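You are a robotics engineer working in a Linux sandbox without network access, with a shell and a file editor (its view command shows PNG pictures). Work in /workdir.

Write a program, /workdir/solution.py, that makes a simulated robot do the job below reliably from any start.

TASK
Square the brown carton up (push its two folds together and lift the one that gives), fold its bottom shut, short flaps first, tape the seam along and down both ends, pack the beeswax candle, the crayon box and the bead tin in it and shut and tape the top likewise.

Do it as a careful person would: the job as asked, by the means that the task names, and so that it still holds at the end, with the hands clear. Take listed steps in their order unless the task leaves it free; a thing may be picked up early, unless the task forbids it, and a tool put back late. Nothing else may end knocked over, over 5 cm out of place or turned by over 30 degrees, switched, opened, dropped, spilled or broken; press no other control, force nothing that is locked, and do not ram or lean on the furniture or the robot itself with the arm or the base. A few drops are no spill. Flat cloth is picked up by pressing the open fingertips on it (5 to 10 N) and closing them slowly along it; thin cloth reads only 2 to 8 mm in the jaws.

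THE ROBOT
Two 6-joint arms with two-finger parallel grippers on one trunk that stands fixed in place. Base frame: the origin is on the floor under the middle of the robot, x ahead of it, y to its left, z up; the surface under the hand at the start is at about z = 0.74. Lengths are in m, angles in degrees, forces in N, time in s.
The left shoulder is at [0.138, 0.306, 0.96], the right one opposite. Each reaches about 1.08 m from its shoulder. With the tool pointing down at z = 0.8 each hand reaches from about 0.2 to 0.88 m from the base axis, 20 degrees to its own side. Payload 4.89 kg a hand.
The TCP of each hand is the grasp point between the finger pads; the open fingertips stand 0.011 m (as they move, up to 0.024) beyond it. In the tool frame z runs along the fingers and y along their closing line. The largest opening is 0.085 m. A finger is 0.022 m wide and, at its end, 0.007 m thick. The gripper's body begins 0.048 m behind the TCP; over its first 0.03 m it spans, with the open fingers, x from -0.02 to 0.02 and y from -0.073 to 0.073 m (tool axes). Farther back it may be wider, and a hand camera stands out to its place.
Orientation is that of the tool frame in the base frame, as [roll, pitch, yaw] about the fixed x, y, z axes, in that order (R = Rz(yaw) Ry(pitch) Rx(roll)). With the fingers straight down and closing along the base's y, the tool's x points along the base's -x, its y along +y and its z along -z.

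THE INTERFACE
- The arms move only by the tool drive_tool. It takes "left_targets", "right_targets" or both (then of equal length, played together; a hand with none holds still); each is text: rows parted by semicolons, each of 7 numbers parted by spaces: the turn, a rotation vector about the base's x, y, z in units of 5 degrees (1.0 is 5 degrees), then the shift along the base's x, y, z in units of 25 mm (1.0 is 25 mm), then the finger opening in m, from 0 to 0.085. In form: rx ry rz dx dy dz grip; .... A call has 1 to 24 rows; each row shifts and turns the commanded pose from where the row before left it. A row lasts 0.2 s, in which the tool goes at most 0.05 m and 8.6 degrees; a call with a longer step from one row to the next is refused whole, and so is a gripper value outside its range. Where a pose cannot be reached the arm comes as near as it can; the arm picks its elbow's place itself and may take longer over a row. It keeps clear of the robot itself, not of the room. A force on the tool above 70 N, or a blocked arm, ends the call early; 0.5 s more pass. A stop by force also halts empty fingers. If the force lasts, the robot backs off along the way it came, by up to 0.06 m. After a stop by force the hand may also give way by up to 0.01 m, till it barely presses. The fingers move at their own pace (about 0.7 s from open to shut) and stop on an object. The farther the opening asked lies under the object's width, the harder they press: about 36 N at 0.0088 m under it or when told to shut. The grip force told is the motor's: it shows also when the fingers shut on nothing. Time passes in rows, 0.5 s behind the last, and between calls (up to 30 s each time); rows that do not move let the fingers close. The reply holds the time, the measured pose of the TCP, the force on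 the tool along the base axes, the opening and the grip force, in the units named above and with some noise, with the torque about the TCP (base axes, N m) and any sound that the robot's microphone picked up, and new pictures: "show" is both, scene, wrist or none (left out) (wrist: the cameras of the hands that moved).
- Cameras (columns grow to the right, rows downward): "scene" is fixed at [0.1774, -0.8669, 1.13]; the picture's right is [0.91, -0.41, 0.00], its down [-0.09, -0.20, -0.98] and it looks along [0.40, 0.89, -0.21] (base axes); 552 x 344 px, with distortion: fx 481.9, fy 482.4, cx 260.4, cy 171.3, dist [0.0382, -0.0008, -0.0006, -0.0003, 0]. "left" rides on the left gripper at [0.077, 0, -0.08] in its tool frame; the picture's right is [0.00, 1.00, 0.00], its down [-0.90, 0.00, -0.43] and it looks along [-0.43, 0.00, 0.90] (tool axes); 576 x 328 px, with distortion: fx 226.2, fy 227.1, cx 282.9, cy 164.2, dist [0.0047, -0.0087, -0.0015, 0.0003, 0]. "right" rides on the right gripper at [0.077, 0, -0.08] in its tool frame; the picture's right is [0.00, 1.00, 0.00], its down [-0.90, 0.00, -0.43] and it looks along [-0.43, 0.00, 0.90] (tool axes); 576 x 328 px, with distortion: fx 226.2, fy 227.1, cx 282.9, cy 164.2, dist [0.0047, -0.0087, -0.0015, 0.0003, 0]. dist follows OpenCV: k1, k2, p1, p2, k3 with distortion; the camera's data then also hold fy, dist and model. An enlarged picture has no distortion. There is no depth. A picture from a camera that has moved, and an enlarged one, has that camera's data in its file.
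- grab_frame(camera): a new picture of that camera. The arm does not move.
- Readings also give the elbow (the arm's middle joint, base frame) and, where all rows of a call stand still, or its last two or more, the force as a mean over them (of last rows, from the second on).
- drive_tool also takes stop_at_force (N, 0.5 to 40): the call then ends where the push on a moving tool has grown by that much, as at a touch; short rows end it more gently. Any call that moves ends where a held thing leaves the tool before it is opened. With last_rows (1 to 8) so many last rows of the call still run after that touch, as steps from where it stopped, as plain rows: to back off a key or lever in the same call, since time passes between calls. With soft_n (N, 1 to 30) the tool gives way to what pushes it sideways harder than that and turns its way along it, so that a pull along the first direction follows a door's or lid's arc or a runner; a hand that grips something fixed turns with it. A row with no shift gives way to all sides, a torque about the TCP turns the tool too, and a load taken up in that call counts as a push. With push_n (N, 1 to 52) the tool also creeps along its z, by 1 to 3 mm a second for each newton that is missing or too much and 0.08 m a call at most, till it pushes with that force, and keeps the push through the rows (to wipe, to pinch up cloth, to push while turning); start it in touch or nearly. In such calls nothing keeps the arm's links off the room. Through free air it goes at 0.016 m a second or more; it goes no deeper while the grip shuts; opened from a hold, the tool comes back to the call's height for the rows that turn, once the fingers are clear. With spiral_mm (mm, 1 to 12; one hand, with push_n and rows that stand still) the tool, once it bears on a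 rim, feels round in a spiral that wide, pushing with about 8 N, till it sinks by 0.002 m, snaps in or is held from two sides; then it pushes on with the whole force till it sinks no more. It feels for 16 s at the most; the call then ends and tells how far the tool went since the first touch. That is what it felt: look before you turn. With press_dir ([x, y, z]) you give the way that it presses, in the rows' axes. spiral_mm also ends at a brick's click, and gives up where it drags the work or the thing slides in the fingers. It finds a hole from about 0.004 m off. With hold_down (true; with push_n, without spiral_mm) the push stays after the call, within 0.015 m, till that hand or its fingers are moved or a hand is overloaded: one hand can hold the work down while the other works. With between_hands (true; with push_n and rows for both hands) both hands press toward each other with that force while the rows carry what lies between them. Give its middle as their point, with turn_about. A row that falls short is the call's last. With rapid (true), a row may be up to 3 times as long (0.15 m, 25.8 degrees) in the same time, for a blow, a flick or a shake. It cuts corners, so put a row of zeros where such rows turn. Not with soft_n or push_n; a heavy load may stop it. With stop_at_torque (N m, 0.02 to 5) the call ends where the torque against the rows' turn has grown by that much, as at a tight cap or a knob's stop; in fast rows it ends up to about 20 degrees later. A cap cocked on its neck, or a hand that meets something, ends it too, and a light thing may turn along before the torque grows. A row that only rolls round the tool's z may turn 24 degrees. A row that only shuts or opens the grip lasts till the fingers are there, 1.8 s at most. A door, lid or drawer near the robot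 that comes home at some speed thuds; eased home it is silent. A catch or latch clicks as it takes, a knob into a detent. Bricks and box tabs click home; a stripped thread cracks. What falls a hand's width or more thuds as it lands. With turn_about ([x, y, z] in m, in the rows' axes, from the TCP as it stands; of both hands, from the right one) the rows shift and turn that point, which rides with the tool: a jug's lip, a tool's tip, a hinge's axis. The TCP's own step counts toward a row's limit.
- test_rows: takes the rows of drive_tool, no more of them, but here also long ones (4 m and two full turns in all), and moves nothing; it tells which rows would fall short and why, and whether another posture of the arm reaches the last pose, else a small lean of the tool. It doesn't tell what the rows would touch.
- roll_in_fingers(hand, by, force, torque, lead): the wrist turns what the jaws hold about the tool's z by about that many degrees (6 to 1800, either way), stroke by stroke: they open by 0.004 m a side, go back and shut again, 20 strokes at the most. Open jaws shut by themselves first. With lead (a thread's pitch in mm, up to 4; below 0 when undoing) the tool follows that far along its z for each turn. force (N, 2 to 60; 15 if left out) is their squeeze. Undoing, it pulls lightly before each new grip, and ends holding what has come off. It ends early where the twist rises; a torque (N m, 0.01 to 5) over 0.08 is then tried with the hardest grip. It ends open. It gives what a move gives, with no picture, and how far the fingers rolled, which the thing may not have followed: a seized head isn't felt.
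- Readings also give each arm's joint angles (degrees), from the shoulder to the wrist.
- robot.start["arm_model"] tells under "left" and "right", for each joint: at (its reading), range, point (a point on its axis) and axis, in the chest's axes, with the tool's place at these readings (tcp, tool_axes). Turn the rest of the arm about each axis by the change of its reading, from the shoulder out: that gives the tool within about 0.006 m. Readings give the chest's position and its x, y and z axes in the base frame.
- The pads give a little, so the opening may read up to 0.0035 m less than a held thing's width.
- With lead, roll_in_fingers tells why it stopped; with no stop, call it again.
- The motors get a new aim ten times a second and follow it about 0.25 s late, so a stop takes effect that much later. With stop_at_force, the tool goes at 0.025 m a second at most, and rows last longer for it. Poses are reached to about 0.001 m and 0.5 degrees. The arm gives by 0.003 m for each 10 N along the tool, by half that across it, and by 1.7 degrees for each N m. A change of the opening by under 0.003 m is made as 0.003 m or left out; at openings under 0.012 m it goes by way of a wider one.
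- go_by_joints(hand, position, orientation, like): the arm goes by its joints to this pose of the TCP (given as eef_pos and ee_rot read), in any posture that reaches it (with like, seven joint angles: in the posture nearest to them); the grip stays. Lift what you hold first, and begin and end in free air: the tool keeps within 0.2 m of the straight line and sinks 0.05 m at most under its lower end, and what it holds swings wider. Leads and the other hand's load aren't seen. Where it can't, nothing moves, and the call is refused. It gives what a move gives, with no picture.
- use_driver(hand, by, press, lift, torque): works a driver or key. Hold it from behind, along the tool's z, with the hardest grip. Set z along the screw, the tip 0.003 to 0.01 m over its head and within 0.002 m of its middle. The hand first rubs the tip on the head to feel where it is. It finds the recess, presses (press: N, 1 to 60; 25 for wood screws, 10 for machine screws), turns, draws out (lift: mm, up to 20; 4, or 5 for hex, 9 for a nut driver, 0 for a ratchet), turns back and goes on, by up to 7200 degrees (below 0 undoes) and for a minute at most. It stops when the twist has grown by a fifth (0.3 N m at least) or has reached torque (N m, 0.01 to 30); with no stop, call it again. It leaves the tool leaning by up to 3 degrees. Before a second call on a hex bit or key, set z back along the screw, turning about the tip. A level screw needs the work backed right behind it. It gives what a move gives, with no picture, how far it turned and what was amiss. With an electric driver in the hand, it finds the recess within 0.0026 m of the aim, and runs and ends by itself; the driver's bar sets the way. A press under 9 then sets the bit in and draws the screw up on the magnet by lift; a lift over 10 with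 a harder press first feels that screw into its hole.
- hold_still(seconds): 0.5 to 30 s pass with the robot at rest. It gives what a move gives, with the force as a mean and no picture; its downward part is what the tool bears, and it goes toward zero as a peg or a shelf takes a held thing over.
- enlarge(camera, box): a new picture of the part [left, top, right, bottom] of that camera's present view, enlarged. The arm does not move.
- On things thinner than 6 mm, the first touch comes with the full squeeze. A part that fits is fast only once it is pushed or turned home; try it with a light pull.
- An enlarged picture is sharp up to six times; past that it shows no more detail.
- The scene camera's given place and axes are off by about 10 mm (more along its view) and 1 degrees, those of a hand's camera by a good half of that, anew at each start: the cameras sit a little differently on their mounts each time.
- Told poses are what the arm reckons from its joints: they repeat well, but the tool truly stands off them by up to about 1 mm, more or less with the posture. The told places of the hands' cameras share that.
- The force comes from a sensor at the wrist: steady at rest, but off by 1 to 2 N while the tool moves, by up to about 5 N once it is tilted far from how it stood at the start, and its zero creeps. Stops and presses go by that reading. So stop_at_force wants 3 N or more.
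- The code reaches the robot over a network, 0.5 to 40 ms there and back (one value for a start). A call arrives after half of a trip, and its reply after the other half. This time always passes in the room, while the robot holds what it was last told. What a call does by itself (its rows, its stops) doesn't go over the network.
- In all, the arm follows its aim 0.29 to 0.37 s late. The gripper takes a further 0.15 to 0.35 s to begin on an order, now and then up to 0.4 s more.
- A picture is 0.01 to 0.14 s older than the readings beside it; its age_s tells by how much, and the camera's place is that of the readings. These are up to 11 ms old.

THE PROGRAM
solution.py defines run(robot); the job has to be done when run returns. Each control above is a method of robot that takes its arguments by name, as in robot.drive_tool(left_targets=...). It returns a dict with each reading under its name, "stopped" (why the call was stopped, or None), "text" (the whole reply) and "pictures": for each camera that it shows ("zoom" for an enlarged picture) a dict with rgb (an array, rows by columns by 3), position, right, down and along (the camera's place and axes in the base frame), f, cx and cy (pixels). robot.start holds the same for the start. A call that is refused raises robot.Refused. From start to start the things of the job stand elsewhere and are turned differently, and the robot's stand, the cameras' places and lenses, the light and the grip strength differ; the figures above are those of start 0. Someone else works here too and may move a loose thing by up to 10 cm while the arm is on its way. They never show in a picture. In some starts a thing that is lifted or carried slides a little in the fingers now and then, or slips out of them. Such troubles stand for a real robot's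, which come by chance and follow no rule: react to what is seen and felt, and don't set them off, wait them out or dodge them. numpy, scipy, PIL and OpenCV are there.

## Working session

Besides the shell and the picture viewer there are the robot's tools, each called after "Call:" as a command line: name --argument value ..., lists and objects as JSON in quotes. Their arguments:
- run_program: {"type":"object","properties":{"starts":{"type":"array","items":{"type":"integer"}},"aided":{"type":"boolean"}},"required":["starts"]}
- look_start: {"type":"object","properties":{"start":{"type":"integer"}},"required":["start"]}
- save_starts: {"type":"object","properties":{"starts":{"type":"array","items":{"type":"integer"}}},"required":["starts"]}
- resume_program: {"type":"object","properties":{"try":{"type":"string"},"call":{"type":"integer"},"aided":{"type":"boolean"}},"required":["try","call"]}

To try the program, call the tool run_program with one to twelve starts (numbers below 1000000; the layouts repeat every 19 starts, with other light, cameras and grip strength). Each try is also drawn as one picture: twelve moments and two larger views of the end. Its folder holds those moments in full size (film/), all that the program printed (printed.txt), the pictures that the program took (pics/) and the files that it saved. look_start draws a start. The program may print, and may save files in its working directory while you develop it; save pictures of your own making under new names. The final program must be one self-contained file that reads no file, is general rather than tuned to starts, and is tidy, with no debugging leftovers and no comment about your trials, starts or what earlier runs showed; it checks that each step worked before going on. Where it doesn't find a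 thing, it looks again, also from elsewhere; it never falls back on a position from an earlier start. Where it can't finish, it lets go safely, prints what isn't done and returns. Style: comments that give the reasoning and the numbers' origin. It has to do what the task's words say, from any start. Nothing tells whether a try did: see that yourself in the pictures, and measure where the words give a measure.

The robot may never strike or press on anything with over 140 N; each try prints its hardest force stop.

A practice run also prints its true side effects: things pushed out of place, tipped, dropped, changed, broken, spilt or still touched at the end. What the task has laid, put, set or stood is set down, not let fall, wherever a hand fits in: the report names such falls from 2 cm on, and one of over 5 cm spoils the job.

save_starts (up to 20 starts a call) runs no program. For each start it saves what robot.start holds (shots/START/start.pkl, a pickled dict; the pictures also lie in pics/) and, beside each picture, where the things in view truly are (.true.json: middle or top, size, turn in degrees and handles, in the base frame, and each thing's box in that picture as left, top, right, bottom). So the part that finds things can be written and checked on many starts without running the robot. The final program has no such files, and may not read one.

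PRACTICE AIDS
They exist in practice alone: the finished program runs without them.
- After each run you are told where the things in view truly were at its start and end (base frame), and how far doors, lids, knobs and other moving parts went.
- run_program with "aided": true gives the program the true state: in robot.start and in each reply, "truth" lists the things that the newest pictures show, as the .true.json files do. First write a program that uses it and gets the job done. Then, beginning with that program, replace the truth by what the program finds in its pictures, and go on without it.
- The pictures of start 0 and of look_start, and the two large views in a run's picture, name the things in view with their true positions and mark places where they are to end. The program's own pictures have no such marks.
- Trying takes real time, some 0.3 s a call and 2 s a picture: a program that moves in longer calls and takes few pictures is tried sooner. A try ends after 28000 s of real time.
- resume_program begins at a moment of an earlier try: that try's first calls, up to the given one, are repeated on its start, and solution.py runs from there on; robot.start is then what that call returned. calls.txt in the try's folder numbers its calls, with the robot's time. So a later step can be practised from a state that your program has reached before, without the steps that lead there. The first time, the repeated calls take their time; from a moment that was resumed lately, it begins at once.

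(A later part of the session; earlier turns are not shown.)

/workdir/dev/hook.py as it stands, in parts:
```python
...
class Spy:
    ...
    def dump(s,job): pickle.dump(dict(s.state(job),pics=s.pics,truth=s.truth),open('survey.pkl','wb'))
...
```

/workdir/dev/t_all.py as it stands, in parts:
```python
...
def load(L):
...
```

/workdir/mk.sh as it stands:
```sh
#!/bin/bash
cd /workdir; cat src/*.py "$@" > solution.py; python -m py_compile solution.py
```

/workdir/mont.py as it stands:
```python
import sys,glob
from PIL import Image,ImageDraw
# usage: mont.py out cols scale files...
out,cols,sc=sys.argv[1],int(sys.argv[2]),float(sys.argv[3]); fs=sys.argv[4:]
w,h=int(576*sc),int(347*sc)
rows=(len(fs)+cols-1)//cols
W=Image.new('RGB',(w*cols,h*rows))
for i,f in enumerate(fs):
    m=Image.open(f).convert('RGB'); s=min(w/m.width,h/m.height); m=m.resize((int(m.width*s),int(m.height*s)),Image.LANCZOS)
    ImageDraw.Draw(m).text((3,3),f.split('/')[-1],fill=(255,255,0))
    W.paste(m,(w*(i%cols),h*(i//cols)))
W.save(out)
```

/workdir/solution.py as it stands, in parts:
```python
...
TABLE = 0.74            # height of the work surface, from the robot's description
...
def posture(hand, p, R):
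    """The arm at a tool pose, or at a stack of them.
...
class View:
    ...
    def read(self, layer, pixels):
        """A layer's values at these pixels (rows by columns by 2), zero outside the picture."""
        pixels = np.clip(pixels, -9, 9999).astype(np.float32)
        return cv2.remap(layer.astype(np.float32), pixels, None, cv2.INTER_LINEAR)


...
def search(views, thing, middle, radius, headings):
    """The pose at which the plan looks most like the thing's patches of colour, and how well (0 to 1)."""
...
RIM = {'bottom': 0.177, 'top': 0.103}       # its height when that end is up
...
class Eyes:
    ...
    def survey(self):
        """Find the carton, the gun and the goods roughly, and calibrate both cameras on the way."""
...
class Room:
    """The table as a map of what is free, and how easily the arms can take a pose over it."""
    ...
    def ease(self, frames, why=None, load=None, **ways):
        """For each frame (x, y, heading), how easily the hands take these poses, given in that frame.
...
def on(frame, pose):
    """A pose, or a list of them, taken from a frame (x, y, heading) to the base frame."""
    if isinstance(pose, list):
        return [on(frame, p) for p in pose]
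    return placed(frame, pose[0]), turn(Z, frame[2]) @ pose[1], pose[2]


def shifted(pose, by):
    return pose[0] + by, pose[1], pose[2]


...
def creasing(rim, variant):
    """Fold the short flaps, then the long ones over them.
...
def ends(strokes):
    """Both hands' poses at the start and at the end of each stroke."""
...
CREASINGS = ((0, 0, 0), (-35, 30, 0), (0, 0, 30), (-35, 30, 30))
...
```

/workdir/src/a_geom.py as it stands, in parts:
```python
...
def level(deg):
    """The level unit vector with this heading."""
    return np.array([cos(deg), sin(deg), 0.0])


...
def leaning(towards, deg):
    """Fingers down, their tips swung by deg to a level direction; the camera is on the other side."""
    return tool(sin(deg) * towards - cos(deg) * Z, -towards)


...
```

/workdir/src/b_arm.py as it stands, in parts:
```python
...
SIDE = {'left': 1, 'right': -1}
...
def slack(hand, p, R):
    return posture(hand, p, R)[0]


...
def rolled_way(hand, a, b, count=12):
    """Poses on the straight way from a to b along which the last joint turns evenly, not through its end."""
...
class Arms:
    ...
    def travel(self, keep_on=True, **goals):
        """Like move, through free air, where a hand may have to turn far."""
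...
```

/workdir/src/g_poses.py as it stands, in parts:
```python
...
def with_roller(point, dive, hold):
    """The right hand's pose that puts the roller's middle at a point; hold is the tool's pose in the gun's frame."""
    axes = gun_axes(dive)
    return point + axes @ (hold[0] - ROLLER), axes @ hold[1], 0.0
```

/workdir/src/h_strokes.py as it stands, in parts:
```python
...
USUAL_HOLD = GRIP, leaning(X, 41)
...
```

```bash
cd /workdir && cut -c1-220 runs/023_start14/printed.txt | grep -v "^ *back\|^gun rel" | head -40; echo ....; cut -c1-220 runs/026_start14/printed.txt | head -30; echo ...; cut -c1-220 runs/027_start14/printed.txt | head -24
```

```text
[1] hover rol=[150.5683   0.3409  30.3496] F=[ 2.6 -1.6 -2.5] tq=[0.02, 0.27, 0.23] w=0.022 L=[-0.6 -0.3  0. ] (np.float64(41.04037310374432), array([ 0.0027, -0.0003, -0.0032]), array([-0.0897, -0.0174,  0.0065]), np.fl
[4] beside rol=[134.7634   1.1749 -59.5092] F=[0. 0. 0.] tq=[-0.02, 0.2, 0.22] w=0.022 L=[ 0.4 -0.2 15.6] (np.float64(40.90501022995251), array([ 0.003 ,  0.0001, -0.0032]), array([-0.0899, -0.0173,  0.0064]), np.float64
[6] on wall rol=[126.4392  -0.1373 -59.6503] F=[ 4.4  0.7 -0.5] tq=[0.08, -0.56, 0.17] w=0.022 L=[-1.5  0.  15.5] []
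[7] up wall rol=[125.9728  -1.096  -29.3658] F=[ 4.5  0.2 -1.2] tq=[0.06, -0.45, 0.23] w=0.022 L=[-2.5  0.1 15.6] []
[8] up wall rol=[125.3316  -0.6518  -4.0214] F=[ 3.8  0.4 -0.7] tq=[-0.04, -0.29, 0.26] w=0.022 L=[-2.2  0.5 14.2] (np.float64(41.16839600911338), array([ 0.0024,  0.0005, -0.0033]), array([-0.0901, -0.0178,  0.0067]), n
[10] corner1 rol=[118.8857  -0.4855   8.3739] F=[ 2.1 -0.4  3.9] tq=[0.09, -0.05, 0.24] w=0.022 L=[ 0.8  0.2 14. ] []
[12] corner2 rol=[106.4882  -0.2878  14.5687] F=[ 1. -1.  6.] tq=[0.27, -0.1, 0.42] w=0.022 L=[ 0.9 -0.1 13.2] (np.float64(41.1714729155684), array([ 0.0025, -0.0001, -0.0039]), array([-0.091 , -0.0176,  0.0062]), np.flo
[14] top rol=[90.6112 -0.8586 14.5995] F=[ 1.7 -0.6  6.5] tq=[0.06, -0.13, 0.4] w=0.022 L=[ 0.9  0.  13.1] (np.float64(41.37225113795605), array([ 0.0025, -0.    , -0.004 ]), array([-0.0907, -0.0186,  0.0064]), np.float6
[16] top rol=[70.3437 -0.9266 14.7519] F=[ 0.8 -0.3  6. ] tq=[0.1, -0.15, 0.31] w=0.022 L=[ 0.9  0.1 13.5] (np.float64(40.680891984705326), array([ 0.0019,  0.0004, -0.0032]), array([-0.0913, -0.0185,  0.0061]), np.float
[18] top rol=[50.4495 -0.4863 14.7338] F=[1.8 0.1 5.9] tq=[0.07, -0.1, 0.4] w=0.022 L=[ 0.8  0.1 13.3] (np.float64(41.310124999431906), array([ 0.0013, -0.0004, -0.0037]), array([-0.0913, -0.0183,  0.0065]), np.float64(-
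   stopped: stopped in row 4 (left hand): the held thing left the tool; the commanded pose is now the 
[22 t=125.8]  |l p=0.7989,0.1697,1.0004 e=-1.1,-0.3,0.4 a=0.1 F=0.0,-0.8,-1.1 w=85.1 |r p=0.6159,0.0627,1.1157 e=-0.1,-0.1,0.3 a=0.2 F=1.7,-1.5,-0.1 w=22.0
....
[3] wall -0.1240 rol=[-126.1136    0.0458   -9.7521] F=[-2.8  0.  -0.1] tq=[-0.1, 0.93, 0.32] w=0.022 L=[-0.8 -0.2 13.5] []
[4] wall -0.1219 rol=[-124.8715    0.109   -11.3104] F=[-3.3  0.  -0.4] tq=[-0.15, 1.11, 0.35] w=0.022 L=[-0.4 -0.5 13.3] []
[5] wall -0.1200 rol=[-123.7391   -0.7378  -12.096 ] F=[-4.1  0.1  0. ] tq=[-0.11, 1.25, 0.52] w=0.022 L=[ 0.5 -1.2 12.9] []
[6] wall -0.1185 rol=[-122.5391   -0.9378  -20.796 ] F=[-6.5 -0.7  0. ] tq=[-0.06, 1.17, 0.36] w=0.0224 L=[ 1. -1. 13.] []
[7] wall -0.1179 rol=[-122.3115   -0.9975  -32.3123] F=[-5.2 -0.1  0. ] tq=[-0.08, 1.23, 0.45] w=0.0224 L=[ 1.2 -0.9 12.9] []
[8] wall -0.1168 rol=[-121.107    -0.5426  -47.6809] F=[-6.2 -0.5  0.4] tq=[-0.13, 1.35, 0.46] w=0.0224 L=[ 1.9 -0.9 12.7] []
[9] away 25 rol=[-144.5266   -1.1012  -44.0897] F=[ 0.8 -0.2 -0.6] tq=[-0.05, 0.67, 0.46] w=0.0224 L=[ 1.6 -0.7 13. ] ph=39.4 zr=-0.0123 []
   SHORT: ['right hand out of reach, approached as far as the arm can: row 8 (row 8: joint 4 at its end (1 is at the shoulder); short by 0.006 m and 3.0 degrees)']
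[12] wall -0.1240 rol=[-133.3434   -1.366   -13.6067] F=[-0.4 -0.2  0.2] tq=[-0.21, 0.67, 0.41] w=0.0224 L=[ 1.2 -0.2 13. ] []
[13] wall -0.1214 rol=[-131.1434   -0.866   -13.3067] F=[-0.2 -0.2  0.6] tq=[-0.26, 0.71, 0.44] w=0.0224 L=[ 1.  -0.5 13. ] []
[14] wall -0.1186 rol=[-127.8434   -1.166   -13.9067] F=[-0.8 -0.5  0. ] tq=[-0.21, 0.65, 0.41] w=0.0224 L=[ 1.1 -0.5 12.8] []
[15] wall -0.1162 rol=[-127.8434   -1.166   -13.9067] F=[-0.8 -0.2  0.4] tq=[-0.24, 0.68, 0.4] w=0.0224 L=[ 1.1 -0.3 13. ] []
[16] wall -0.1137 rol=[-127.8434   -1.166   -13.9067] F=[-1.1  0.1  0.2] tq=[-0.23, 0.66, 0.34] w=0.0224 L=[ 1.2 -0.5 13.1] []
[17] wall -0.1113 rol=[-127.8434   -1.166   -13.9067] F=[-1.1  0.   0.3] tq=[-0.23, 0.67, 0.34] w=0.0224 L=[ 1.  -0.4 12.9] []
[18] away 0 rol=[-161.2285   -0.5202  -13.8469] F=[0.5 0.2 0.7] tq=[-0.27, 0.72, 0.45] w=0.0224 L=[ 1.7 -1.4 13.1] ph=39.9 zr=-0.0139 []
   SHORT: ['right hand out of reach, approached as far as the arm can: row 1 (row 1: joint 4 at its end (1 is at the shoulder); short by 0.007 m and 3.0 degrees)']
   SHORT: ['right hand out of reach, approached as far as the arm can: row 2 (row 2: joint 4 at its end (1 is at the shoulder); short by 0.004 m and 1.0 degrees)']
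Traceback (most recent call last):
  File "solution.py", line 217, in run
    b.move(right=g([x,0,top-z],a),v=0.003,hold=2); info('wall %.4f'%x,False)
    ~~~~~~^^^^^^^^^^^^^^^^^^^^^^^^^^^^^^^^^^^^^^^
  File "solution.py", line 78, in move
    return s.play(paths,**kw)
           ~~~~~~^^^^^^^^^^^^
  File "solution.py", line 49, in play
    r=s.call('drive_tool',**args,**kw)
...
[1] away 0.160 rol=[-160.4229    0.7206  -45.1251] F=[ 0.1 -1.   0. ] tq=[-0.05, 0.66, 0.44] w=0.0224 L=[ 1.1 -0.6 12.8] ph=39.6 zr=-0.0129 []
[3] away 0.175 rol=[-175.4229    0.4206  -44.7251] F=[-0.1 -1.4  0.1] tq=[-0.04, 0.65, 0.42] w=0.0224 L=[ 1.2 -0.4 13.2] ph=39.6 zr=-0.0134 []
[5] away 0.190 rol=[-191.2229    0.3206  -45.2251] F=[ 0.  -0.8  0.5] tq=[-0.11, 0.71, 0.41] w=0.0224 L=[ 1.1 -0.5 13.1] ph=40.2 zr=-0.0150 []
[7] away 0.205 rol=[-205.5229    0.1206  -44.8251] F=[-0.7 -0.8 -0.3] tq=[-0.01, 0.59, 0.33] w=0.0224 L=[ 1.1 -0.5 13. ] ph=40.2 zr=-0.0150 []
[9] away 0.220 rol=[-220.7229    0.4206  -45.0251] F=[ 0.  -0.1 -0.3] tq=[-0.06, 0.63, 0.35] w=0.0224 L=[ 1.1 -0.3 13.3] ph=39.6 zr=-0.0134 []
time_s: 168.1
left_eef_pos: [0.6894, 0.134, 0.9416]
left_ee_rot: [179.6, 35.4, 90.1]
left_ft_force: [1.1, -0.3, 13.3]
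left_wrist_torque: [-0.09, 0.05, 0.11]
left_gripper_width: 0.0511
left_gripper_force: 1.8
left_joint angles: [1.1, 27.2, 0.0, 93.7, 122.2, 54.6, -88.3]
left_elbow: [0.2542, 0.4089, 1.338]
right_eef_pos: [0.2658, 0.0625, 0.9999]
right_ee_rot: [110.9, -22.3, 135.0]
right_ft_force: [2.4, -1.4, -2.5]
right_wrist_torque: [-0.06, 0.63, 0.35]
right_gripper_width: 0.0224
right_gripper_force: 26.3
right_joint angles: [51.1, 18.8, 0.0, 145.4, 234.9, 88.0, 113.0]
right_elbow: [0.14, -0.309, 1.362]
right joints allow a turn about the tool's z of: [60.0, -280.0]
chest position: [-0.0001, -0.0002, 0.9601]
```

```bash
cd /workdir && ls runs/027_start14/pics | tail -12; ls runs/028_start14/pics | tail; ls runs/029_start14/pics | tail -5;  ls runs/030_start14/pics | tail -12; cut -c1-200 runs/028_start14/printed.txt | head -20; grep -n heard runs/0*/printed.txt | cut -c1-200 | head
```

```text
120_zoom.json
120_zoom.png
122_zoom.json
122_zoom.png
125_zoom.json
125_zoom.png
127_zoom.json
127_zoom.png
129_zoom.json
129_zoom.png
131_zoom.json
131_zoom.png
132_zoom.json
132_zoom.png
134_zoom.json
134_zoom.png
137_zoom.json
137_zoom.png
139_zoom.json
139_zoom.png
143_zoom.json
143_zoom.png
132_zoom.json
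132_zoom.png
142_scene.json
142_scene.png
143_right.json
143_right.png
145_left.json
145_left.png
154_scene.json
154_scene.png
162_scene.json
162_scene.png
165_scene.json
165_scene.png
[1] 0.122 0.060 25 rol=[-121.7132    1.4497  -59.418 ] F=[-0.1 -0.8  0.3] tq=[-0.11, 0.69, 0.4] w=0.0224 L=[ 1.3 -0.8 13.1] []
[2] 0.121 0.075 25 rol=[-121.3132    0.8497  -74.518 ] F=[-0.3 -0.1 -0.3] tq=[-0.08, 0.66, 0.38] w=0.0224 L=[ 1.1 -0.7 13.1] []
[3] 0.121 0.075 35 rol=[-122.0479    0.1758  -74.5201] F=[-0.7 -1.3 -0.6] tq=[0.03, 0.57, 0.37] w=0.0224 L=[ 1.2 -0.5 13. ] []
[4] 0.122 0.075 44 rol=[-122.6957    0.747   -75.235 ] F=[-0.6 -1.3 -0.3] tq=[0.03, 0.55, 0.35] w=0.0224 L=[ 1.  -0.3 13.1] ph=40.0 zr=-0.0145 []
[6] 0.122 0.090 42 rol=[-123.3519    0.3562  -90.2458] F=[-1.2 -1.5 -0.2] tq=[0.03, 0.54, 0.3] w=0.0224 L=[ 0.9 -0.4 12.8] ph=39.6 zr=-0.0132 []
[8] 0.140 0.090 52 rol=[-141.16     -0.1685  -90.135 ] F=[ 0.3 -1.  -0.4] tq=[0.06, 0.6, 0.39] w=0.022 L=[ 1.  -0.4 13.2] []
[9] 0.155 0.100 62 rol=[-158.8115    2.558   -95.0956] F=[-10.7  -2.1   8.7] tq=[0.1, 0.44, 0.31] w=0.022 L=[ 2.6  0.3 12.1] ph=40.8 zr=-0.0180 []
[11] 0.170 0.100 75 rol=[-173.7295    3.7165  -89.098 ] F=[-19.3  -3.1  23.2] tq=[0.3, 0.39, 0.46] w=0.022 L=[5.9 0.7 9.5] ph=40.8 zr=-0.0177 []
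[13] 0.180 0.090 90 rol=[-186.3095    6.0528  -75.113 ] F=[-21.2   0.1  33. ] tq=[0.43, 0.77, 0.5] w=0.022 L=[ 6.2 -1.1  8.4] ph=39.1 zr=-0.0122 []
    15 heard: snap
[15] 0.180 0.060 95 rol=[-180.0074    0.5094  -59.2481] F=[-1.8 -0.1  1.3] tq=[0.13, 0.43, 0.27] w=0.022 L=[ 4.4 -1.8 11.8] ph=38.8 zr=-0.0111 []
[18] 0.220 0.050 60 rol=[-220.0853   -0.2248  -48.6435] F=[ 0.  -1.  -0.3] tq=[0.09, 0.53, 0.35] w=0.022 L=[ 3.2 -1.2 12.3] ph=39.2 zr=-0.0123 []
runs/027_start14/printed.txt:26:heard: snap
runs/028_start14/printed.txt:10:    15 heard: snap
```

```bash
cd /workdir && ls runs/00[3-9]*/pics | head -40; ls runs/01[0-3]*/pics | head -60
```

```text
runs/003_start0/pics:
000_left.json
000_left.png
000_right.json
000_right.png
000_scene.json
000_scene.png
004_right.json
004_right.png
006_right.json
006_right.png
007_zoom.json
007_zoom.png
009_right.json
009_right.png
010_zoom.json
010_zoom.png
013_right.json
013_right.png
014_zoom.json
014_zoom.png
016_right.json
016_right.png
017_zoom.json
017_zoom.png

runs/004_start14/pics:
000_left.json
000_left.png
000_right.json
000_right.png
000_scene.json
000_scene.png
029_scene.json
029_scene.png
036_scene.json
036_scene.png
038_scene.json
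038_scene.png
040_scene.json
runs/010_start14/pics:
000_left.json
000_left.png
000_right.json
000_right.png
000_scene.json
000_scene.png
026_scene.json
026_scene.png
040_scene.json
040_scene.png
046_scene.json
046_scene.png
052_scene.json
052_scene.png
058_scene.json
058_scene.png
060_scene.json
060_scene.png
063_scene.json
063_scene.png
066_scene.json
066_scene.png
069_scene.json
069_scene.png

runs/011_start14/pics:
000_left.json
000_left.png
000_right.json
000_right.png
000_scene.json
000_scene.png
005_scene.json
005_scene.png
009_scene.json
009_scene.png
012_scene.json
012_scene.png
015_scene.json
015_scene.png
017_scene.json
017_scene.png
019_scene.json
019_scene.png
023_scene.json
023_scene.png
025_scene.json
025_scene.png
029_scene.json
029_scene.png
033_scene.json
033_scene.png
036_scene.json
036_scene.png
040_scene.json
040_scene.png

runs/012_start14/pics:
000_left.json
```

```bash
cd /workdir && python mont.py m.png 3 0.8 runs/003_start0/pics/0{07,10,14,17}_zoom.png runs/027_start14/pics/{120,131}_zoom.png runs/028_start14/pics/{134,139,143}_zoom.png
```

```text
(no output)
```

View /workdir/m.png

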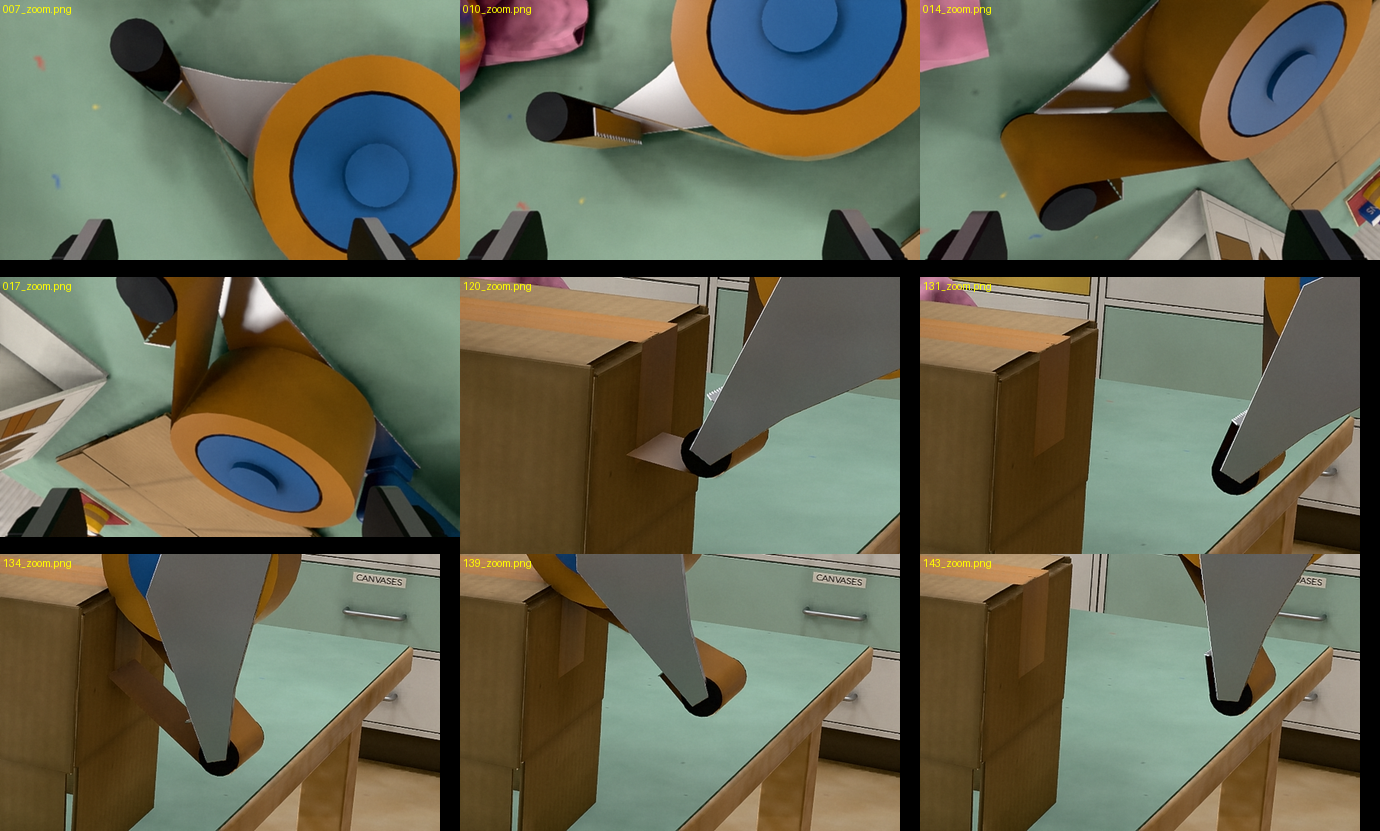

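```bash
cd /workdir && cat dev/t_site.py; head -30 dev/t_all.py; grep -h -B1 -A1 "out of reach" runs/036_start2[57]/printed.txt | cut -c1-330; grep -h "site \|\] carton" runs/036_start2[57]/printed.txt | cut -c1-150
```

```text
import sys; sys.path.insert(0,'.')
import solution as S, pickle, time, numpy as np
RO=pickle.load(open('dev/rooms.pkl','rb'))
S.log=lambda *a: print('   ',*a)
for L in map(int,sys.argv[1:]) if sys.argv[1:] else range(19):
    j=S.Job.__new__(S.Job); j.room=S.Room.__new__(S.Room); j.room.__dict__.update(RO[L][0]); j.flat=RO[L][1]['flat carton']
    t=time.time(); j.site=j.choose_site(); print(L,j.site,'%.0fs'%(time.time()-t)); t=time.time(); j.place_for_flat()
import sys,pickle,glob,time
exec(''.join(open('src/'+f).read() for f in ('a_geom.py','b_arm.py','c_vision.py','d_things.py')))
np.set_printoptions(precision=1,suppress=True,linewidth=170)
from PIL import Image
FILES={}
for f in sorted(glob.glob('runs/033_*/survey.pkl')+glob.glob('runs/03[45]_*/survey.pkl')):
    FILES[int(f.split('start')[1].split('/')[0])%19]=f
def load(L):
    import os
    D=pickle.load(open(FILES[L],'rb')); cams={}; V=[]
    for c in D['pics']:
        cam=cams.get(c['cam']) or Camera(c); cams[c['cam']]=cam
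        v=View(c,cam); v.tag=c['tag']; v.hand=c['cam']; V.append(v)
    f=f'/tmp/cal{L}.pkl'
    if os.path.exists(f):
        for k,e in pickle.load(open(f,'rb')).items(): cams[k].error=e
    else:
        for v in V: v.camera.calibrate(v)
        pickle.dump({k:c.error for k,c in cams.items()},open(f,'wb'))
    return D,V,cams
def topview(V,h=0,x=(0.1,1.25),y=(-0.9,0.8),s=0.003):
    xx,yy=np.meshgrid(np.arange(x[1],x[0],-s),np.arange(y[1],y[0],-s),indexing='ij')
    cells=np.dstack([xx,yy,np.full_like(xx,TABLE+h)]); tot=1e-3; acc=0
    for v in V:
        px=v.project(cells); w=v.read(v.free,px)*(0.4/np.linalg.norm(cells-v.pose()[0],axis=2))**6
        acc=acc+w[...,None]*v.read(v.rgb*150/v.light,px); tot=tot+w
    return np.uint8(np.clip(acc/tot[...,None],0,255))
if __name__=='__main__':
    for L in sorted(FILES):
        D,V,cams=load(L)
      true: backB=0 backT=-0 backW=92 frontB=0 frontT=1 leftB=0 leftT=0 leftW=88 rightB=0 rightT=0 rightW=88 c=[0.555, 0.227, 0.866] yaw=-179.0 tilt=90
    33 left hand out of reach, approached as far as the arm can: row 6 (row 6: the arm would meet the robot's body; short by 0.026 m and 7.0 degrees)
Traceback (most recent call last):
--
      true: backB=0 backT=0 backW=93 frontB=0 frontT=1 leftB=0 leftT=0 leftW=87 rightB=0 rightW=87 c=[0.633, -0.288, 0.866] yaw=-178.0 tilt=90
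    36 right hand out of reach, approached as far as the arm can: row 7 (row 7: the arm would meet the other arm; short by 0.006 m and 1.0 degrees)
call last):
[5 t=17] site ease 0.9806 42
[5 t=17] site [0.5558 0.1502 0.    ]
[18 t=59] carton [ 0.5588  0.1594  0.5913 12.5294] rough [0.5558 0.1752 0.    ] 0.64 [np.float32(0.65), np.float32(0.64)] [0.0003 0.0004 0.1979 0.2248
[28 t=82] carton [ 0.5531  0.1483  0.5209  1.4759 -3.1215 -2.356   0.0535 -1.8296] rough [ 0.6408  0.1452 20.    ] 0.53 [np.float32(0.76), np.float32(
[5 t=18] site ease 0.7333 17
[5 t=18] site [ 0.6352 -0.365   0.    ]
[25 t=72] carton [ 0.6379 -0.3436  0.3059  3.6781] rough [ 0.6802 -0.32    0.    ] 0.62 [np.float32(0.35), np.float32(0.1)] [0.0004 0.0011 0.2586 0.58
[35 t=96] carton [ 0.6321 -0.3665  2.1279  3.0118 -0.3692  1.5114 -0.2688  0.7364] rough [  0.7002  -0.35   -30.    ] 0.52 [np.float32(0.78), np.float
```

```bash
cd /workdir && ./mk.sh && cat > /tmp/t1.py <<'EOF'
import sys; sys.path.insert(0,'/workdir')
from solution import *
import pickle
np.set_printoptions(precision=3,suppress=True,linewidth=200)
fr=np.array([0.5531,0.1483,0.52])
for v in CREASINGS[:2]:
  st=creasing(RIM['bottom'],v)
  n=st[1][1][-1]; back=-n[1][:,2]
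  for d in (0.06,0.094,0.12):
    p,R,_=on(fr,shifted(n,d*back)); s,roll,b=posture('left',p,R); print(v,d,s,b[:4].tolist().__repr__()[:0],np.round(b[:4],3).tolist())
D=pickle.load(open('/workdir/runs/036_start27/survey.pkl','rb')); room=Room.__new__(Room); room.__dict__.update(D['room'])
fr=np.array([0.6321,-0.3665,2.13])
for v in CREASINGS:
    why={}; e=room.ease(fr,why,**ends(creasing(RIM['bottom'],v))); print(v,e,{k:np.round(x,1).tolist() for k,x in why.items() if x.min()<1.6})
print(open('/workdir/runs/036_start27/calls.txt').read()[-200:])
EOF
python /tmp/t1.py; tail -12 runs/036_start27/printed.txt | cut -c1-200; python mont.py m.png 2 1.2 runs/036_start27/film/*1[12]* runs/036_start25/film/*1[12]*; ls runs/036_start27/film
```

```text
(0, 0, 0) 0.06 38.15043907546885  [[0.273, 0.134, 1.163], [0.204, 0.176, 1.104], [0.273, 0.291, 1.104], [0.203, 0.333, 1.188]]
(0, 0, 0) 0.094 39.02200519820235  [[0.251, 0.134, 1.189], [0.183, 0.179, 1.131], [0.257, 0.291, 1.131], [0.181, 0.341, 1.206]]
(0, 0, 0) 0.12 40.48209073182608  [[0.235, 0.133, 1.208], [0.167, 0.181, 1.152], [0.244, 0.291, 1.152], [0.165, 0.346, 1.219]]
(-35, 30, 0) 0.06 22.76959777024092  [[0.31, 0.254, 1.163], [0.231, 0.264, 1.103], [0.247, 0.397, 1.103], [0.163, 0.407, 1.185]]
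(-35, 30, 0) 0.094 22.488546772527798  [[0.292, 0.267, 1.189], [0.212, 0.273, 1.13], [0.223, 0.407, 1.13], [0.126, 0.415, 1.198]]
(-35, 30, 0) 0.12 23.37425059990744  [[0.279, 0.276, 1.209], [0.197, 0.28, 1.151], [0.203, 0.414, 1.151], [0.099, 0.418, 1.206]]
(0, 0, 0) [-2.124] {'arms': [-2.1, -0.3, 2.1, -0.1, 8.7, 5.8, 19.8, 16.7, 11.9, 11.8]}
(-35, 30, 0) [1.416] {'arms': [1.7, 2.9, 1.5, 1.4, 7.3, 4.7, 17.4, 15.9, 10.9, 10.8]}
(0, 0, 30) [-2.124] {'arms': [-2.1, -0.3, 2.1, -0.1, 8.7, 5.8, 19.1, 16.4, 11.9, 11.9]}
(-35, 30, 30) [1.416] {'arms': [1.7, 2.9, 1.5, 1.4, 7.3, 4.7, 17.2, 14.9, 10.4, 10.3]}
drive_tool
45 85.8 s drive_tool
46 86.7 s drive_tool
47 88.0 s drive_tool
48 89.5 s drive_tool
49 95.0 s drive_tool
50 96.1 s drive_tool
51 96.1 s grab_frame
52 96.1 s grab_frame
53 98.5 s drive_tool

    self.come_to(self.carton, strokes[0])
    ~~~~~~~~~~~~^^^^^^^^^^^^^^^^^^^^^^^^^
  File "solution.py", line 936, in come_to
    self.arms.travel(**{hand: on(frame, way[0]) for hand, way in zip(HANDS, stroke[1:]) if way})
    ~~~~~~~~~~~~~~~~^^^^^^^^^^^^^^^^^^^^^^^^^^^^^^^^^^^^^^^^^^^^^^^^^^^^^^^^^^^^^^^^^^^^^^^^^^^^
  File "solution.py", line 245, in travel
    return self.move(keep_on=keep_on, **ways)
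           ~~~~~~~~~^^^^^^^^^^^^^^^^^^^^^^^^^
  File "solution.py", line 199, in move
    raise Failed(stopped)
<run_path>.Failed: the right hand does not reach its goal

00_0s.png
01_8s.png
02_25s.png
03_31s.png
04_38s.png
05_49s.png
06_57s.png
07_72s.png
08_79s.png
09_84s.png
10_95s.png
11_99s.png
```

```bash
cd /workdir && python mont.py m.png 2 1.3 runs/030_start14/pics/145_left.png runs/036_start25/film/11* runs/036_start27/film/11* runs/036_start25/film/05*; grep -h "robot's body" runs/*/printed.txt | cut -c1-200
```

```text
   SHORT: ["right hand out of reach, approached as far as the arm can: row 5 (row 5: the arm would meet the robot's body; short by 0.008 m and 0.0 degrees)"]
    33 left hand out of reach, approached as far as the arm can: row 6 (row 6: the arm would meet the robot's body; short by 0.026 m and 7.0 degrees)
```

View /workdir/m.png

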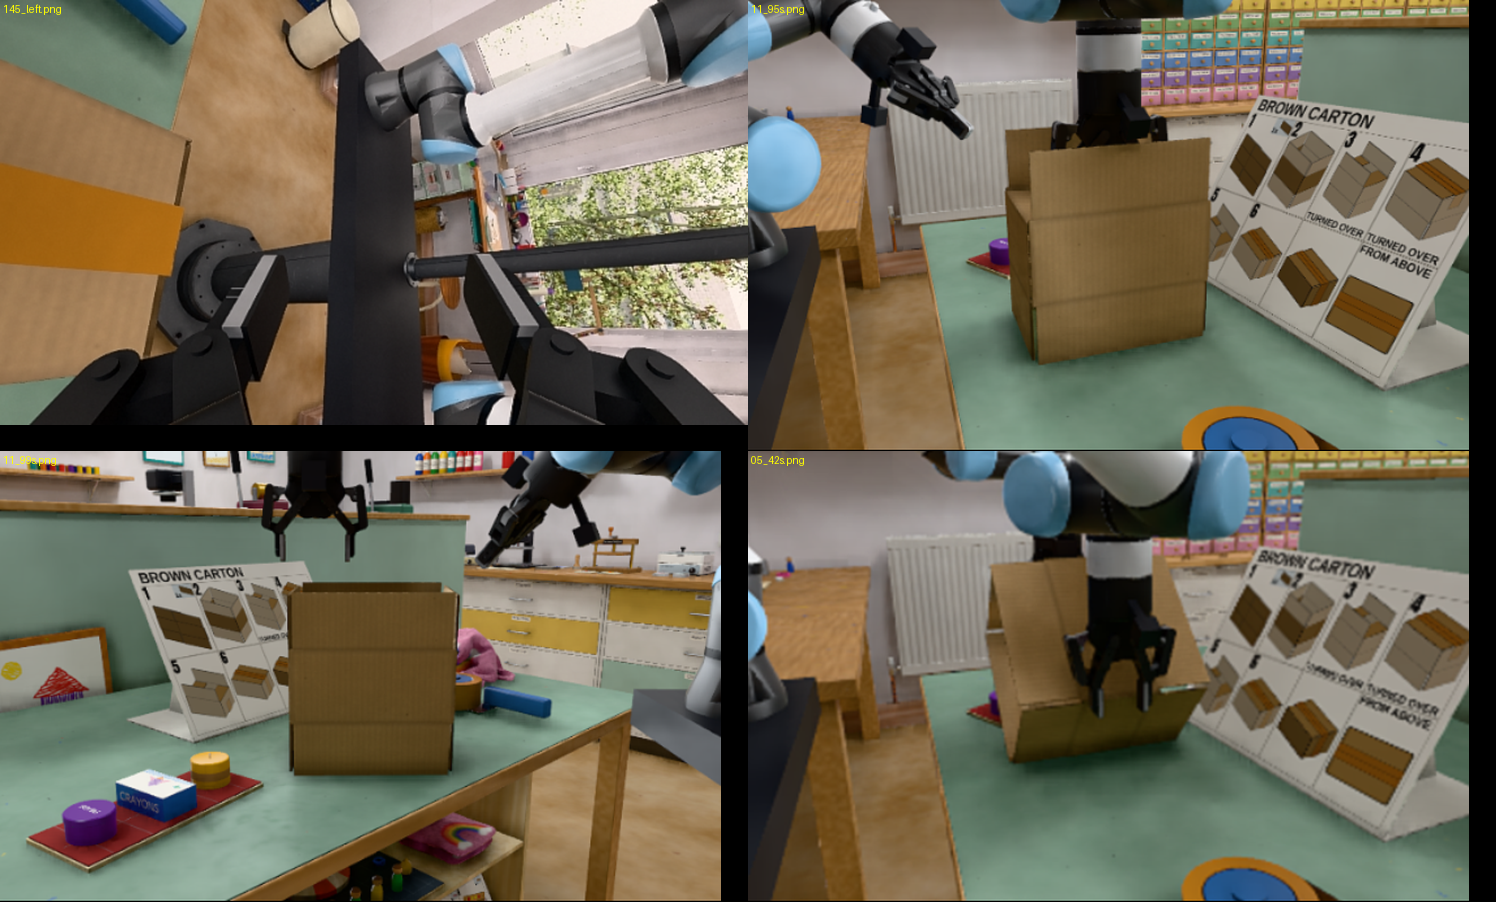

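```bash
cd /workdir && cat > dev/e22.py <<'EOF'
def main(job):
    rng=np.random.default_rng(1); out=[]
    job.arms.travel(left=(np.array([0.5,0.65,1.05]),leaning(X,0),0.085),right=(np.array([0.55,-0.1,1.05]),leaning(X,0),0.085))
    for hand in ('right','left'):
        if hand=='left': job.arms.travel(right=(np.array([0.5,-0.65,1.05]),leaning(X,0),0.085),left=(np.array([0.55,0.1,1.05]),leaning(X,0),0.085))
        a=job.arms.aim[hand]; n=0
        while n<220:
            p=rng.uniform([0.2,-0.3,0.8],[0.55,0.3,1.15])+[0,0.1*SIDE[hand],0]
            R=leaning(level(rng.uniform(-70,70)-30*SIDE[hand]),rng.uniform(0,90))
            if hand=='right' and rng.random()<0.5: R=with_roller(p,rng.uniform(20,60),USUAL_HOLD)[1]
            way=rolled_way(hand,a,(p,R,0.05),8)
            if min(slack(hand,*w[:2]) for w in way)<4: continue
            b=posture(hand,p,R)[2]
            if b[:2,0].min()>0.27: continue
            n+=1; rows=[]; q=a
            for w in way:
                rows.append(' '.join('%.5f'%v for v in np.r_[np.degrees(Rotation.from_matrix(w[1]@q[1].T).as_rotvec())/5,(w[0]-q[0])/0.025,0.05])); q=w
            r=SPY.r.test_rows(**{hand+'_targets':'; '.join(rows)})
            out.append((hand,way,r['text']))
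    pickle.dump(out,open('probe.pkl','wb'))
EOF
./mk.sh dev/hook.py dev/e22.py
```

```text
(no output)
```

Call:
run_program --starts '[14]' --aided true

```text
start 14: the program ran to its end; ended at 26 s after 442 calls; force stops 0; side effects: none; picture: runs/038_start14/film.png
truly, at the start (base frame, m): brown carton middle [0.712, 0.116, 0.742], turned -90.0 degrees; beeswax candle middle [0.802, 0.424, 0.765], turned 101.0 degrees; brown carton inside top [0.667, 0.115, 0.818], turned -90.0 degrees; crayon box middle [0.716, 0.407, 0.763], turned 101.0 degrees; bead tin middle [0.63, 0.39, 0.763], turned 101.0 degrees; brown carton back bottom flap middle [0.624, -0.035, 0.751], turned to 0.0 degrees (shut 90.0, open 0.0); brown carton right bottom flap middle [0.628, -0.07, 0.744], turned to -0.0 degrees (shut 90.0, open 0.0); brown carton back wall middle [0.713, -0.034, 0.751], turned to 178.0 degrees (shut 90.0, open 0.0); brown carton front bottom flap middle [0.623, 0.115, 0.742], turned to 0.0 degrees (shut 90.0, open 0.0); brown carton left bottom flap middle [0.627, 0.15, 0.748], turned to 0.0 degrees (shut 90.0, open 0.0); red project board middle [0.716, 0.407, 0.744], turned 101.0 degrees; brown carton left wall middle [0.712, 0.151, 0.748], turned to 2.0 degrees (shut 90.0, open 0.0); brown carton back top flap middle [0.802, -0.034, 0.751], turned to 0.0 degrees (shut 90.0, open 0.0); blue tape gun middle [0.669, -0.248, 0.769], turned -11.0 degrees; brown carton front top flap middle [0.801, 0.116, 0.742], turned to 0.0 degrees (shut 90.0, open 0.0); brown carton left top flap middle [0.797, 0.151, 0.748], turned to 0.0 degrees (shut 90.0, open 0.0)
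truly, at the end (base frame, m): brown carton middle [0.712, 0.116, 0.742], turned -90.0 degrees; beeswax candle middle [0.802, 0.424, 0.765], turned 101.0 degrees; brown carton inside top [0.667, 0.115, 0.818], turned -90.0 degrees; crayon box middle [0.716, 0.407, 0.763], turned 101.0 degrees; bead tin middle [0.63, 0.39, 0.763], turned 101.0 degrees; brown carton left bottom flap middle [0.627, 0.15, 0.748], turned to 0.0 degrees (shut 90.0, open 0.0); brown carton front bottom flap middle [0.623, 0.115, 0.742], turned to 0.0 degrees (shut 90.0, open 0.0); brown carton back bottom flap middle [0.624, -0.035, 0.751], turned to 0.0 degrees (shut 90.0, open 0.0); brown carton left wall middle [0.712, 0.151, 0.748], turned to 2.0 degrees (shut 90.0, open 0.0); brown carton right bottom flap middle [0.628, -0.07, 0.744], turned to -0.0 degrees (shut 90.0, open 0.0); brown carton back wall middle [0.713, -0.034, 0.751], turned to 178.0 degrees (shut 90.0, open 0.0); brown carton right wall middle [0.713, -0.07, 0.744], turned to 2.0 degrees (shut 90.0, open 0.0); brown carton left top flap middle [0.797, 0.151, 0.748], turned to 0.0 degrees (shut 90.0, open 0.0); brown carton front top flap middle [0.801, 0.116, 0.742], turned to 0.0 degrees (shut 90.0, open 0.0); brown carton back top flap middle [0.802, -0.034, 0.751], turned to 0.0 degrees (shut 90.0, open 0.0); brown carton right top flap middle [0.798, -0.069, 0.744], turned to -0.0 degrees (shut 90.0, open 0.0)
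truly, parts that move: brown carton back bottom flap turns from 90 (shut) to 0 (open) degrees: 0 at the start, 0 to 0 on the way, 0 at the end; brown carton right bottom flap turns from 90 (shut) to 0 (open) degrees: -0 at the start, -0 to -0 on the way, -0 at the end; brown carton back wall turns from 90 (shut) to 0 (open) degrees: 178 at the start, 178 to 178 on the way, 178 at the end; brown carton front bottom flap turns from 90 (shut) to 0 (open) degrees: 0 at the start, 0 to 0 on the way, 0 at the end; brown carton left bottom flap turns from 90 (shut) to 0 (open) degrees: 0 at the start, 0 to 0 on the way, 0 at the end; brown carton left wall turns from 90 (shut) to 0 (open) degrees: 2 at the start, 2 to 2 on the way, 2 at the end; brown carton back top flap turns from 90 (shut) to 0 (open) degrees: 0 at the start, 0 to 0 on the way, 0 at the end; brown carton front top flap turns from 90 (shut) to 0 (open) degrees: 0 at the start, 0 to 0 on the way, 0 at the end
```

```bash
cd /workdir && ./mk.sh && cat > /tmp/t2.py <<'EOF'
import sys; sys.path.insert(0,'/workdir')
from solution import *
import pickle,collections
np.set_printoptions(precision=3,suppress=True,linewidth=200)
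O=pickle.load(open('/workdir/runs/038_start14/probe.pkl','rb'))
print(collections.Counter(re.sub(r'[\d.]+','N',t)[:200] for _,_,t in O).most_common(5))
room=Room.__new__(Room); room.__dict__.update(pickle.load(open('/workdir/runs/036_start27/survey.pkl','rb'))['room'])
D=[]
for h,way,t in O:
    m=re.search(r'rows? (\d+)',t); k=int(m[1]) if m and 'meet' in t else (9 if not m else None)
    if k is None: continue
    for i,w in enumerate(way[:k]):
        why={}; room.ease([0,0,0],why,**{h:[(w[0]-TABLE*Z,w[1],w[2])]})
        D.append((h,w,i==k-1,why[h+' trunk'][0]*15,why[h+' itself'][0]*15,t))
print(len(D),sum(d[2] for d in D))
for d in sorted([d for d in D if d[2]],key=lambda d:-min(d[3:5]))[:25]:
    b=posture(d[0],*d[1][:2])[2]; print(d[0],'%.0f %.0f'%d[3:5],b[:3].ravel(),re.search(r'short by [\d.]+',d[5])[0])
print(sorted(round(d[3]) for d in D if not d[2])[:30]); print(sorted(round(d[4]) for d in D if not d[2])[:30])
pickle.dump(D,open('/tmp/D.pkl','wb'))
EOF
python /tmp/t2.py
```

```text
[('every row is in reach', 403), ("right hand would fall short: row N (row N: the arm would meet the robot's body; short by N m and N degrees; no clear posture reaches the last pose from here; it does with the tool turned by [-N, N, N]", 6), ("left hand would fall short: row N (row N: the arm would meet the robot's body; short by N m and N degrees; no clear posture reaches the last pose from here; it does with the tool turned by [-N, N, -N]", 6), ("right hand would fall short: row N (row N: the arm would meet the robot's body; short by N m and N degrees; no clear posture reaches the last pose from here; it does with the tool turned by [N, N, N] ", 4), ("left hand would fall short: row N, N (row N: the arm would meet the robot's body; short by N m and N degrees; no clear posture reaches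 the last pose from here; it does with the tool turned by [-N, N, ", 4)]
3510 37
left 149 373 [ 0.32  -0.19   1.089  0.266 -0.113  1.055  0.376 -0.036  1.055] short by 0.018
left 93 392 [ 0.221 -0.238  0.975  0.179 -0.15   0.997  0.301 -0.093  0.997] short by 0.036
left 103 66 [-0.004  0.243  1.175 -0.046  0.331  1.152  0.075  0.388  1.152] short by 0.027
left 60 361 [ 0.211 -0.199  1.016  0.167 -0.109  1.008  0.288 -0.051  1.008] short by 0.003
left 48 303 [ 0.177 -0.177  1.018  0.149 -0.113  0.946  0.272 -0.059  0.946] short by 0.029
left 34 207 [0.162 0.064 1.07  0.104 0.14  1.039 0.211 0.221 1.039] short by 0.003
right 31 332 [ 0.223  0.086  1.161  0.171  0.004  1.137  0.284 -0.068  1.137] short by 0.016
right 29 152 [ 0.25  -0.04   0.92   0.236 -0.055  0.822  0.331 -0.149  0.822] short by 0.018
right 137 28 [ 0.259 -0.389  1.066  0.202 -0.353  1.14   0.129 -0.465  1.14 ] short by 0.012
right 161 27 [ 0.271 -0.419  1.195  0.194 -0.356  1.211  0.11  -0.46   1.211] short by 0.011
right 24 194 [ 0.262  0.009  0.914  0.229 -0.028  0.827  0.33  -0.117  0.827] short by 0.019
left 94 20 [0.209 0.285 1.156 0.109 0.286 1.156 0.11  0.42  1.156] short by 0.014
right 168 9 [ 0.242 -0.545  1.041  0.222 -0.486  1.119  0.095 -0.527  1.119] short by 0.019
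right 9 331 [0.139 0.19  1.006 0.107 0.103 0.969 0.233 0.057 0.969] short by 0.006
left 5 285 [ 0.097 -0.172  1.037  0.082 -0.12   0.953  0.21  -0.082  0.953] short by 0.026
left 2 332 [ 0.192 -0.081  1.136  0.142  0.006  1.138  0.258  0.073  1.138] short by 0.018
right -0 145 [ 0.212 -0.031  0.918  0.207 -0.037  0.819  0.309 -0.124  0.819] short by 0.025
left -6 264 [ 0.178 -0.046  0.948  0.129  0.039  0.931  0.244  0.107  0.931] short by 0.036
right -9 372 [0.06  0.194 0.922 0.046 0.131 0.998 0.177 0.102 0.998] short by 0.008
right -13 202 [ 0.089 -0.09   1.159  0.042 -0.175  1.135  0.16  -0.24   1.135] short by 0.02
right -14 98 [ 0.177 -0.113  0.94   0.154 -0.136  0.846  0.249 -0.23   0.846] short by 0.012
left -16 225 [ 0.102 -0.12   0.942  0.095 -0.102  0.844  0.222 -0.059  0.844] short by 0.016
right -17 309 [ 0.138  0.003  1.224  0.092 -0.081  1.195  0.21  -0.145  1.195] short by 0.025
left -20 307 [ 0.149 -0.136  0.963  0.111 -0.046  0.942  0.235  0.006  0.942] short by 0.008
right -20 82 [ 0.194 -0.142  0.929  0.163 -0.167  0.837  0.247 -0.271  0.837] short by 0.016
[-114, -113, -109, -100, -95, -94, -91, -90, -84, -82, -78, -74, -69, -61, -61, -58, -58, -57, -57, -55, -53, -50, -49, -48, -45, -44, -43, -43, -42, -41]
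[28, 33, 37, 38, 42, 42, 45, 48, 56, 57, 63, 65, 66, 66, 70, 71, 72, 74, 75, 77, 78, 79, 79, 79, 79, 80, 81, 82, 82, 82]
```

```bash
cd /workdir && ls runs/019_start14/pics/*right* runs/02[0-3]_start14/pics/*left* | grep png; python mont.py m.png 2 1.2 $(ls runs/019_start14/pics/*right.png | tail -2) $(ls runs/023_start14/pics/*left.png | tail -1) runs/030_start14/pics/143_right.png
```

```text
runs/019_start14/pics/061_right.png
runs/019_start14/pics/063_right.png
runs/020_start14/pics/084_left.png
runs/020_start14/pics/088_left.png
runs/021_start14/pics/090_left.png
runs/021_start14/pics/092_left.png
runs/021_start14/pics/099_left.png
runs/022_start14/pics/121_left.png
runs/022_start14/pics/124_left.png
runs/022_start14/pics/126_left.png
runs/023_start14/pics/097_left.png
```

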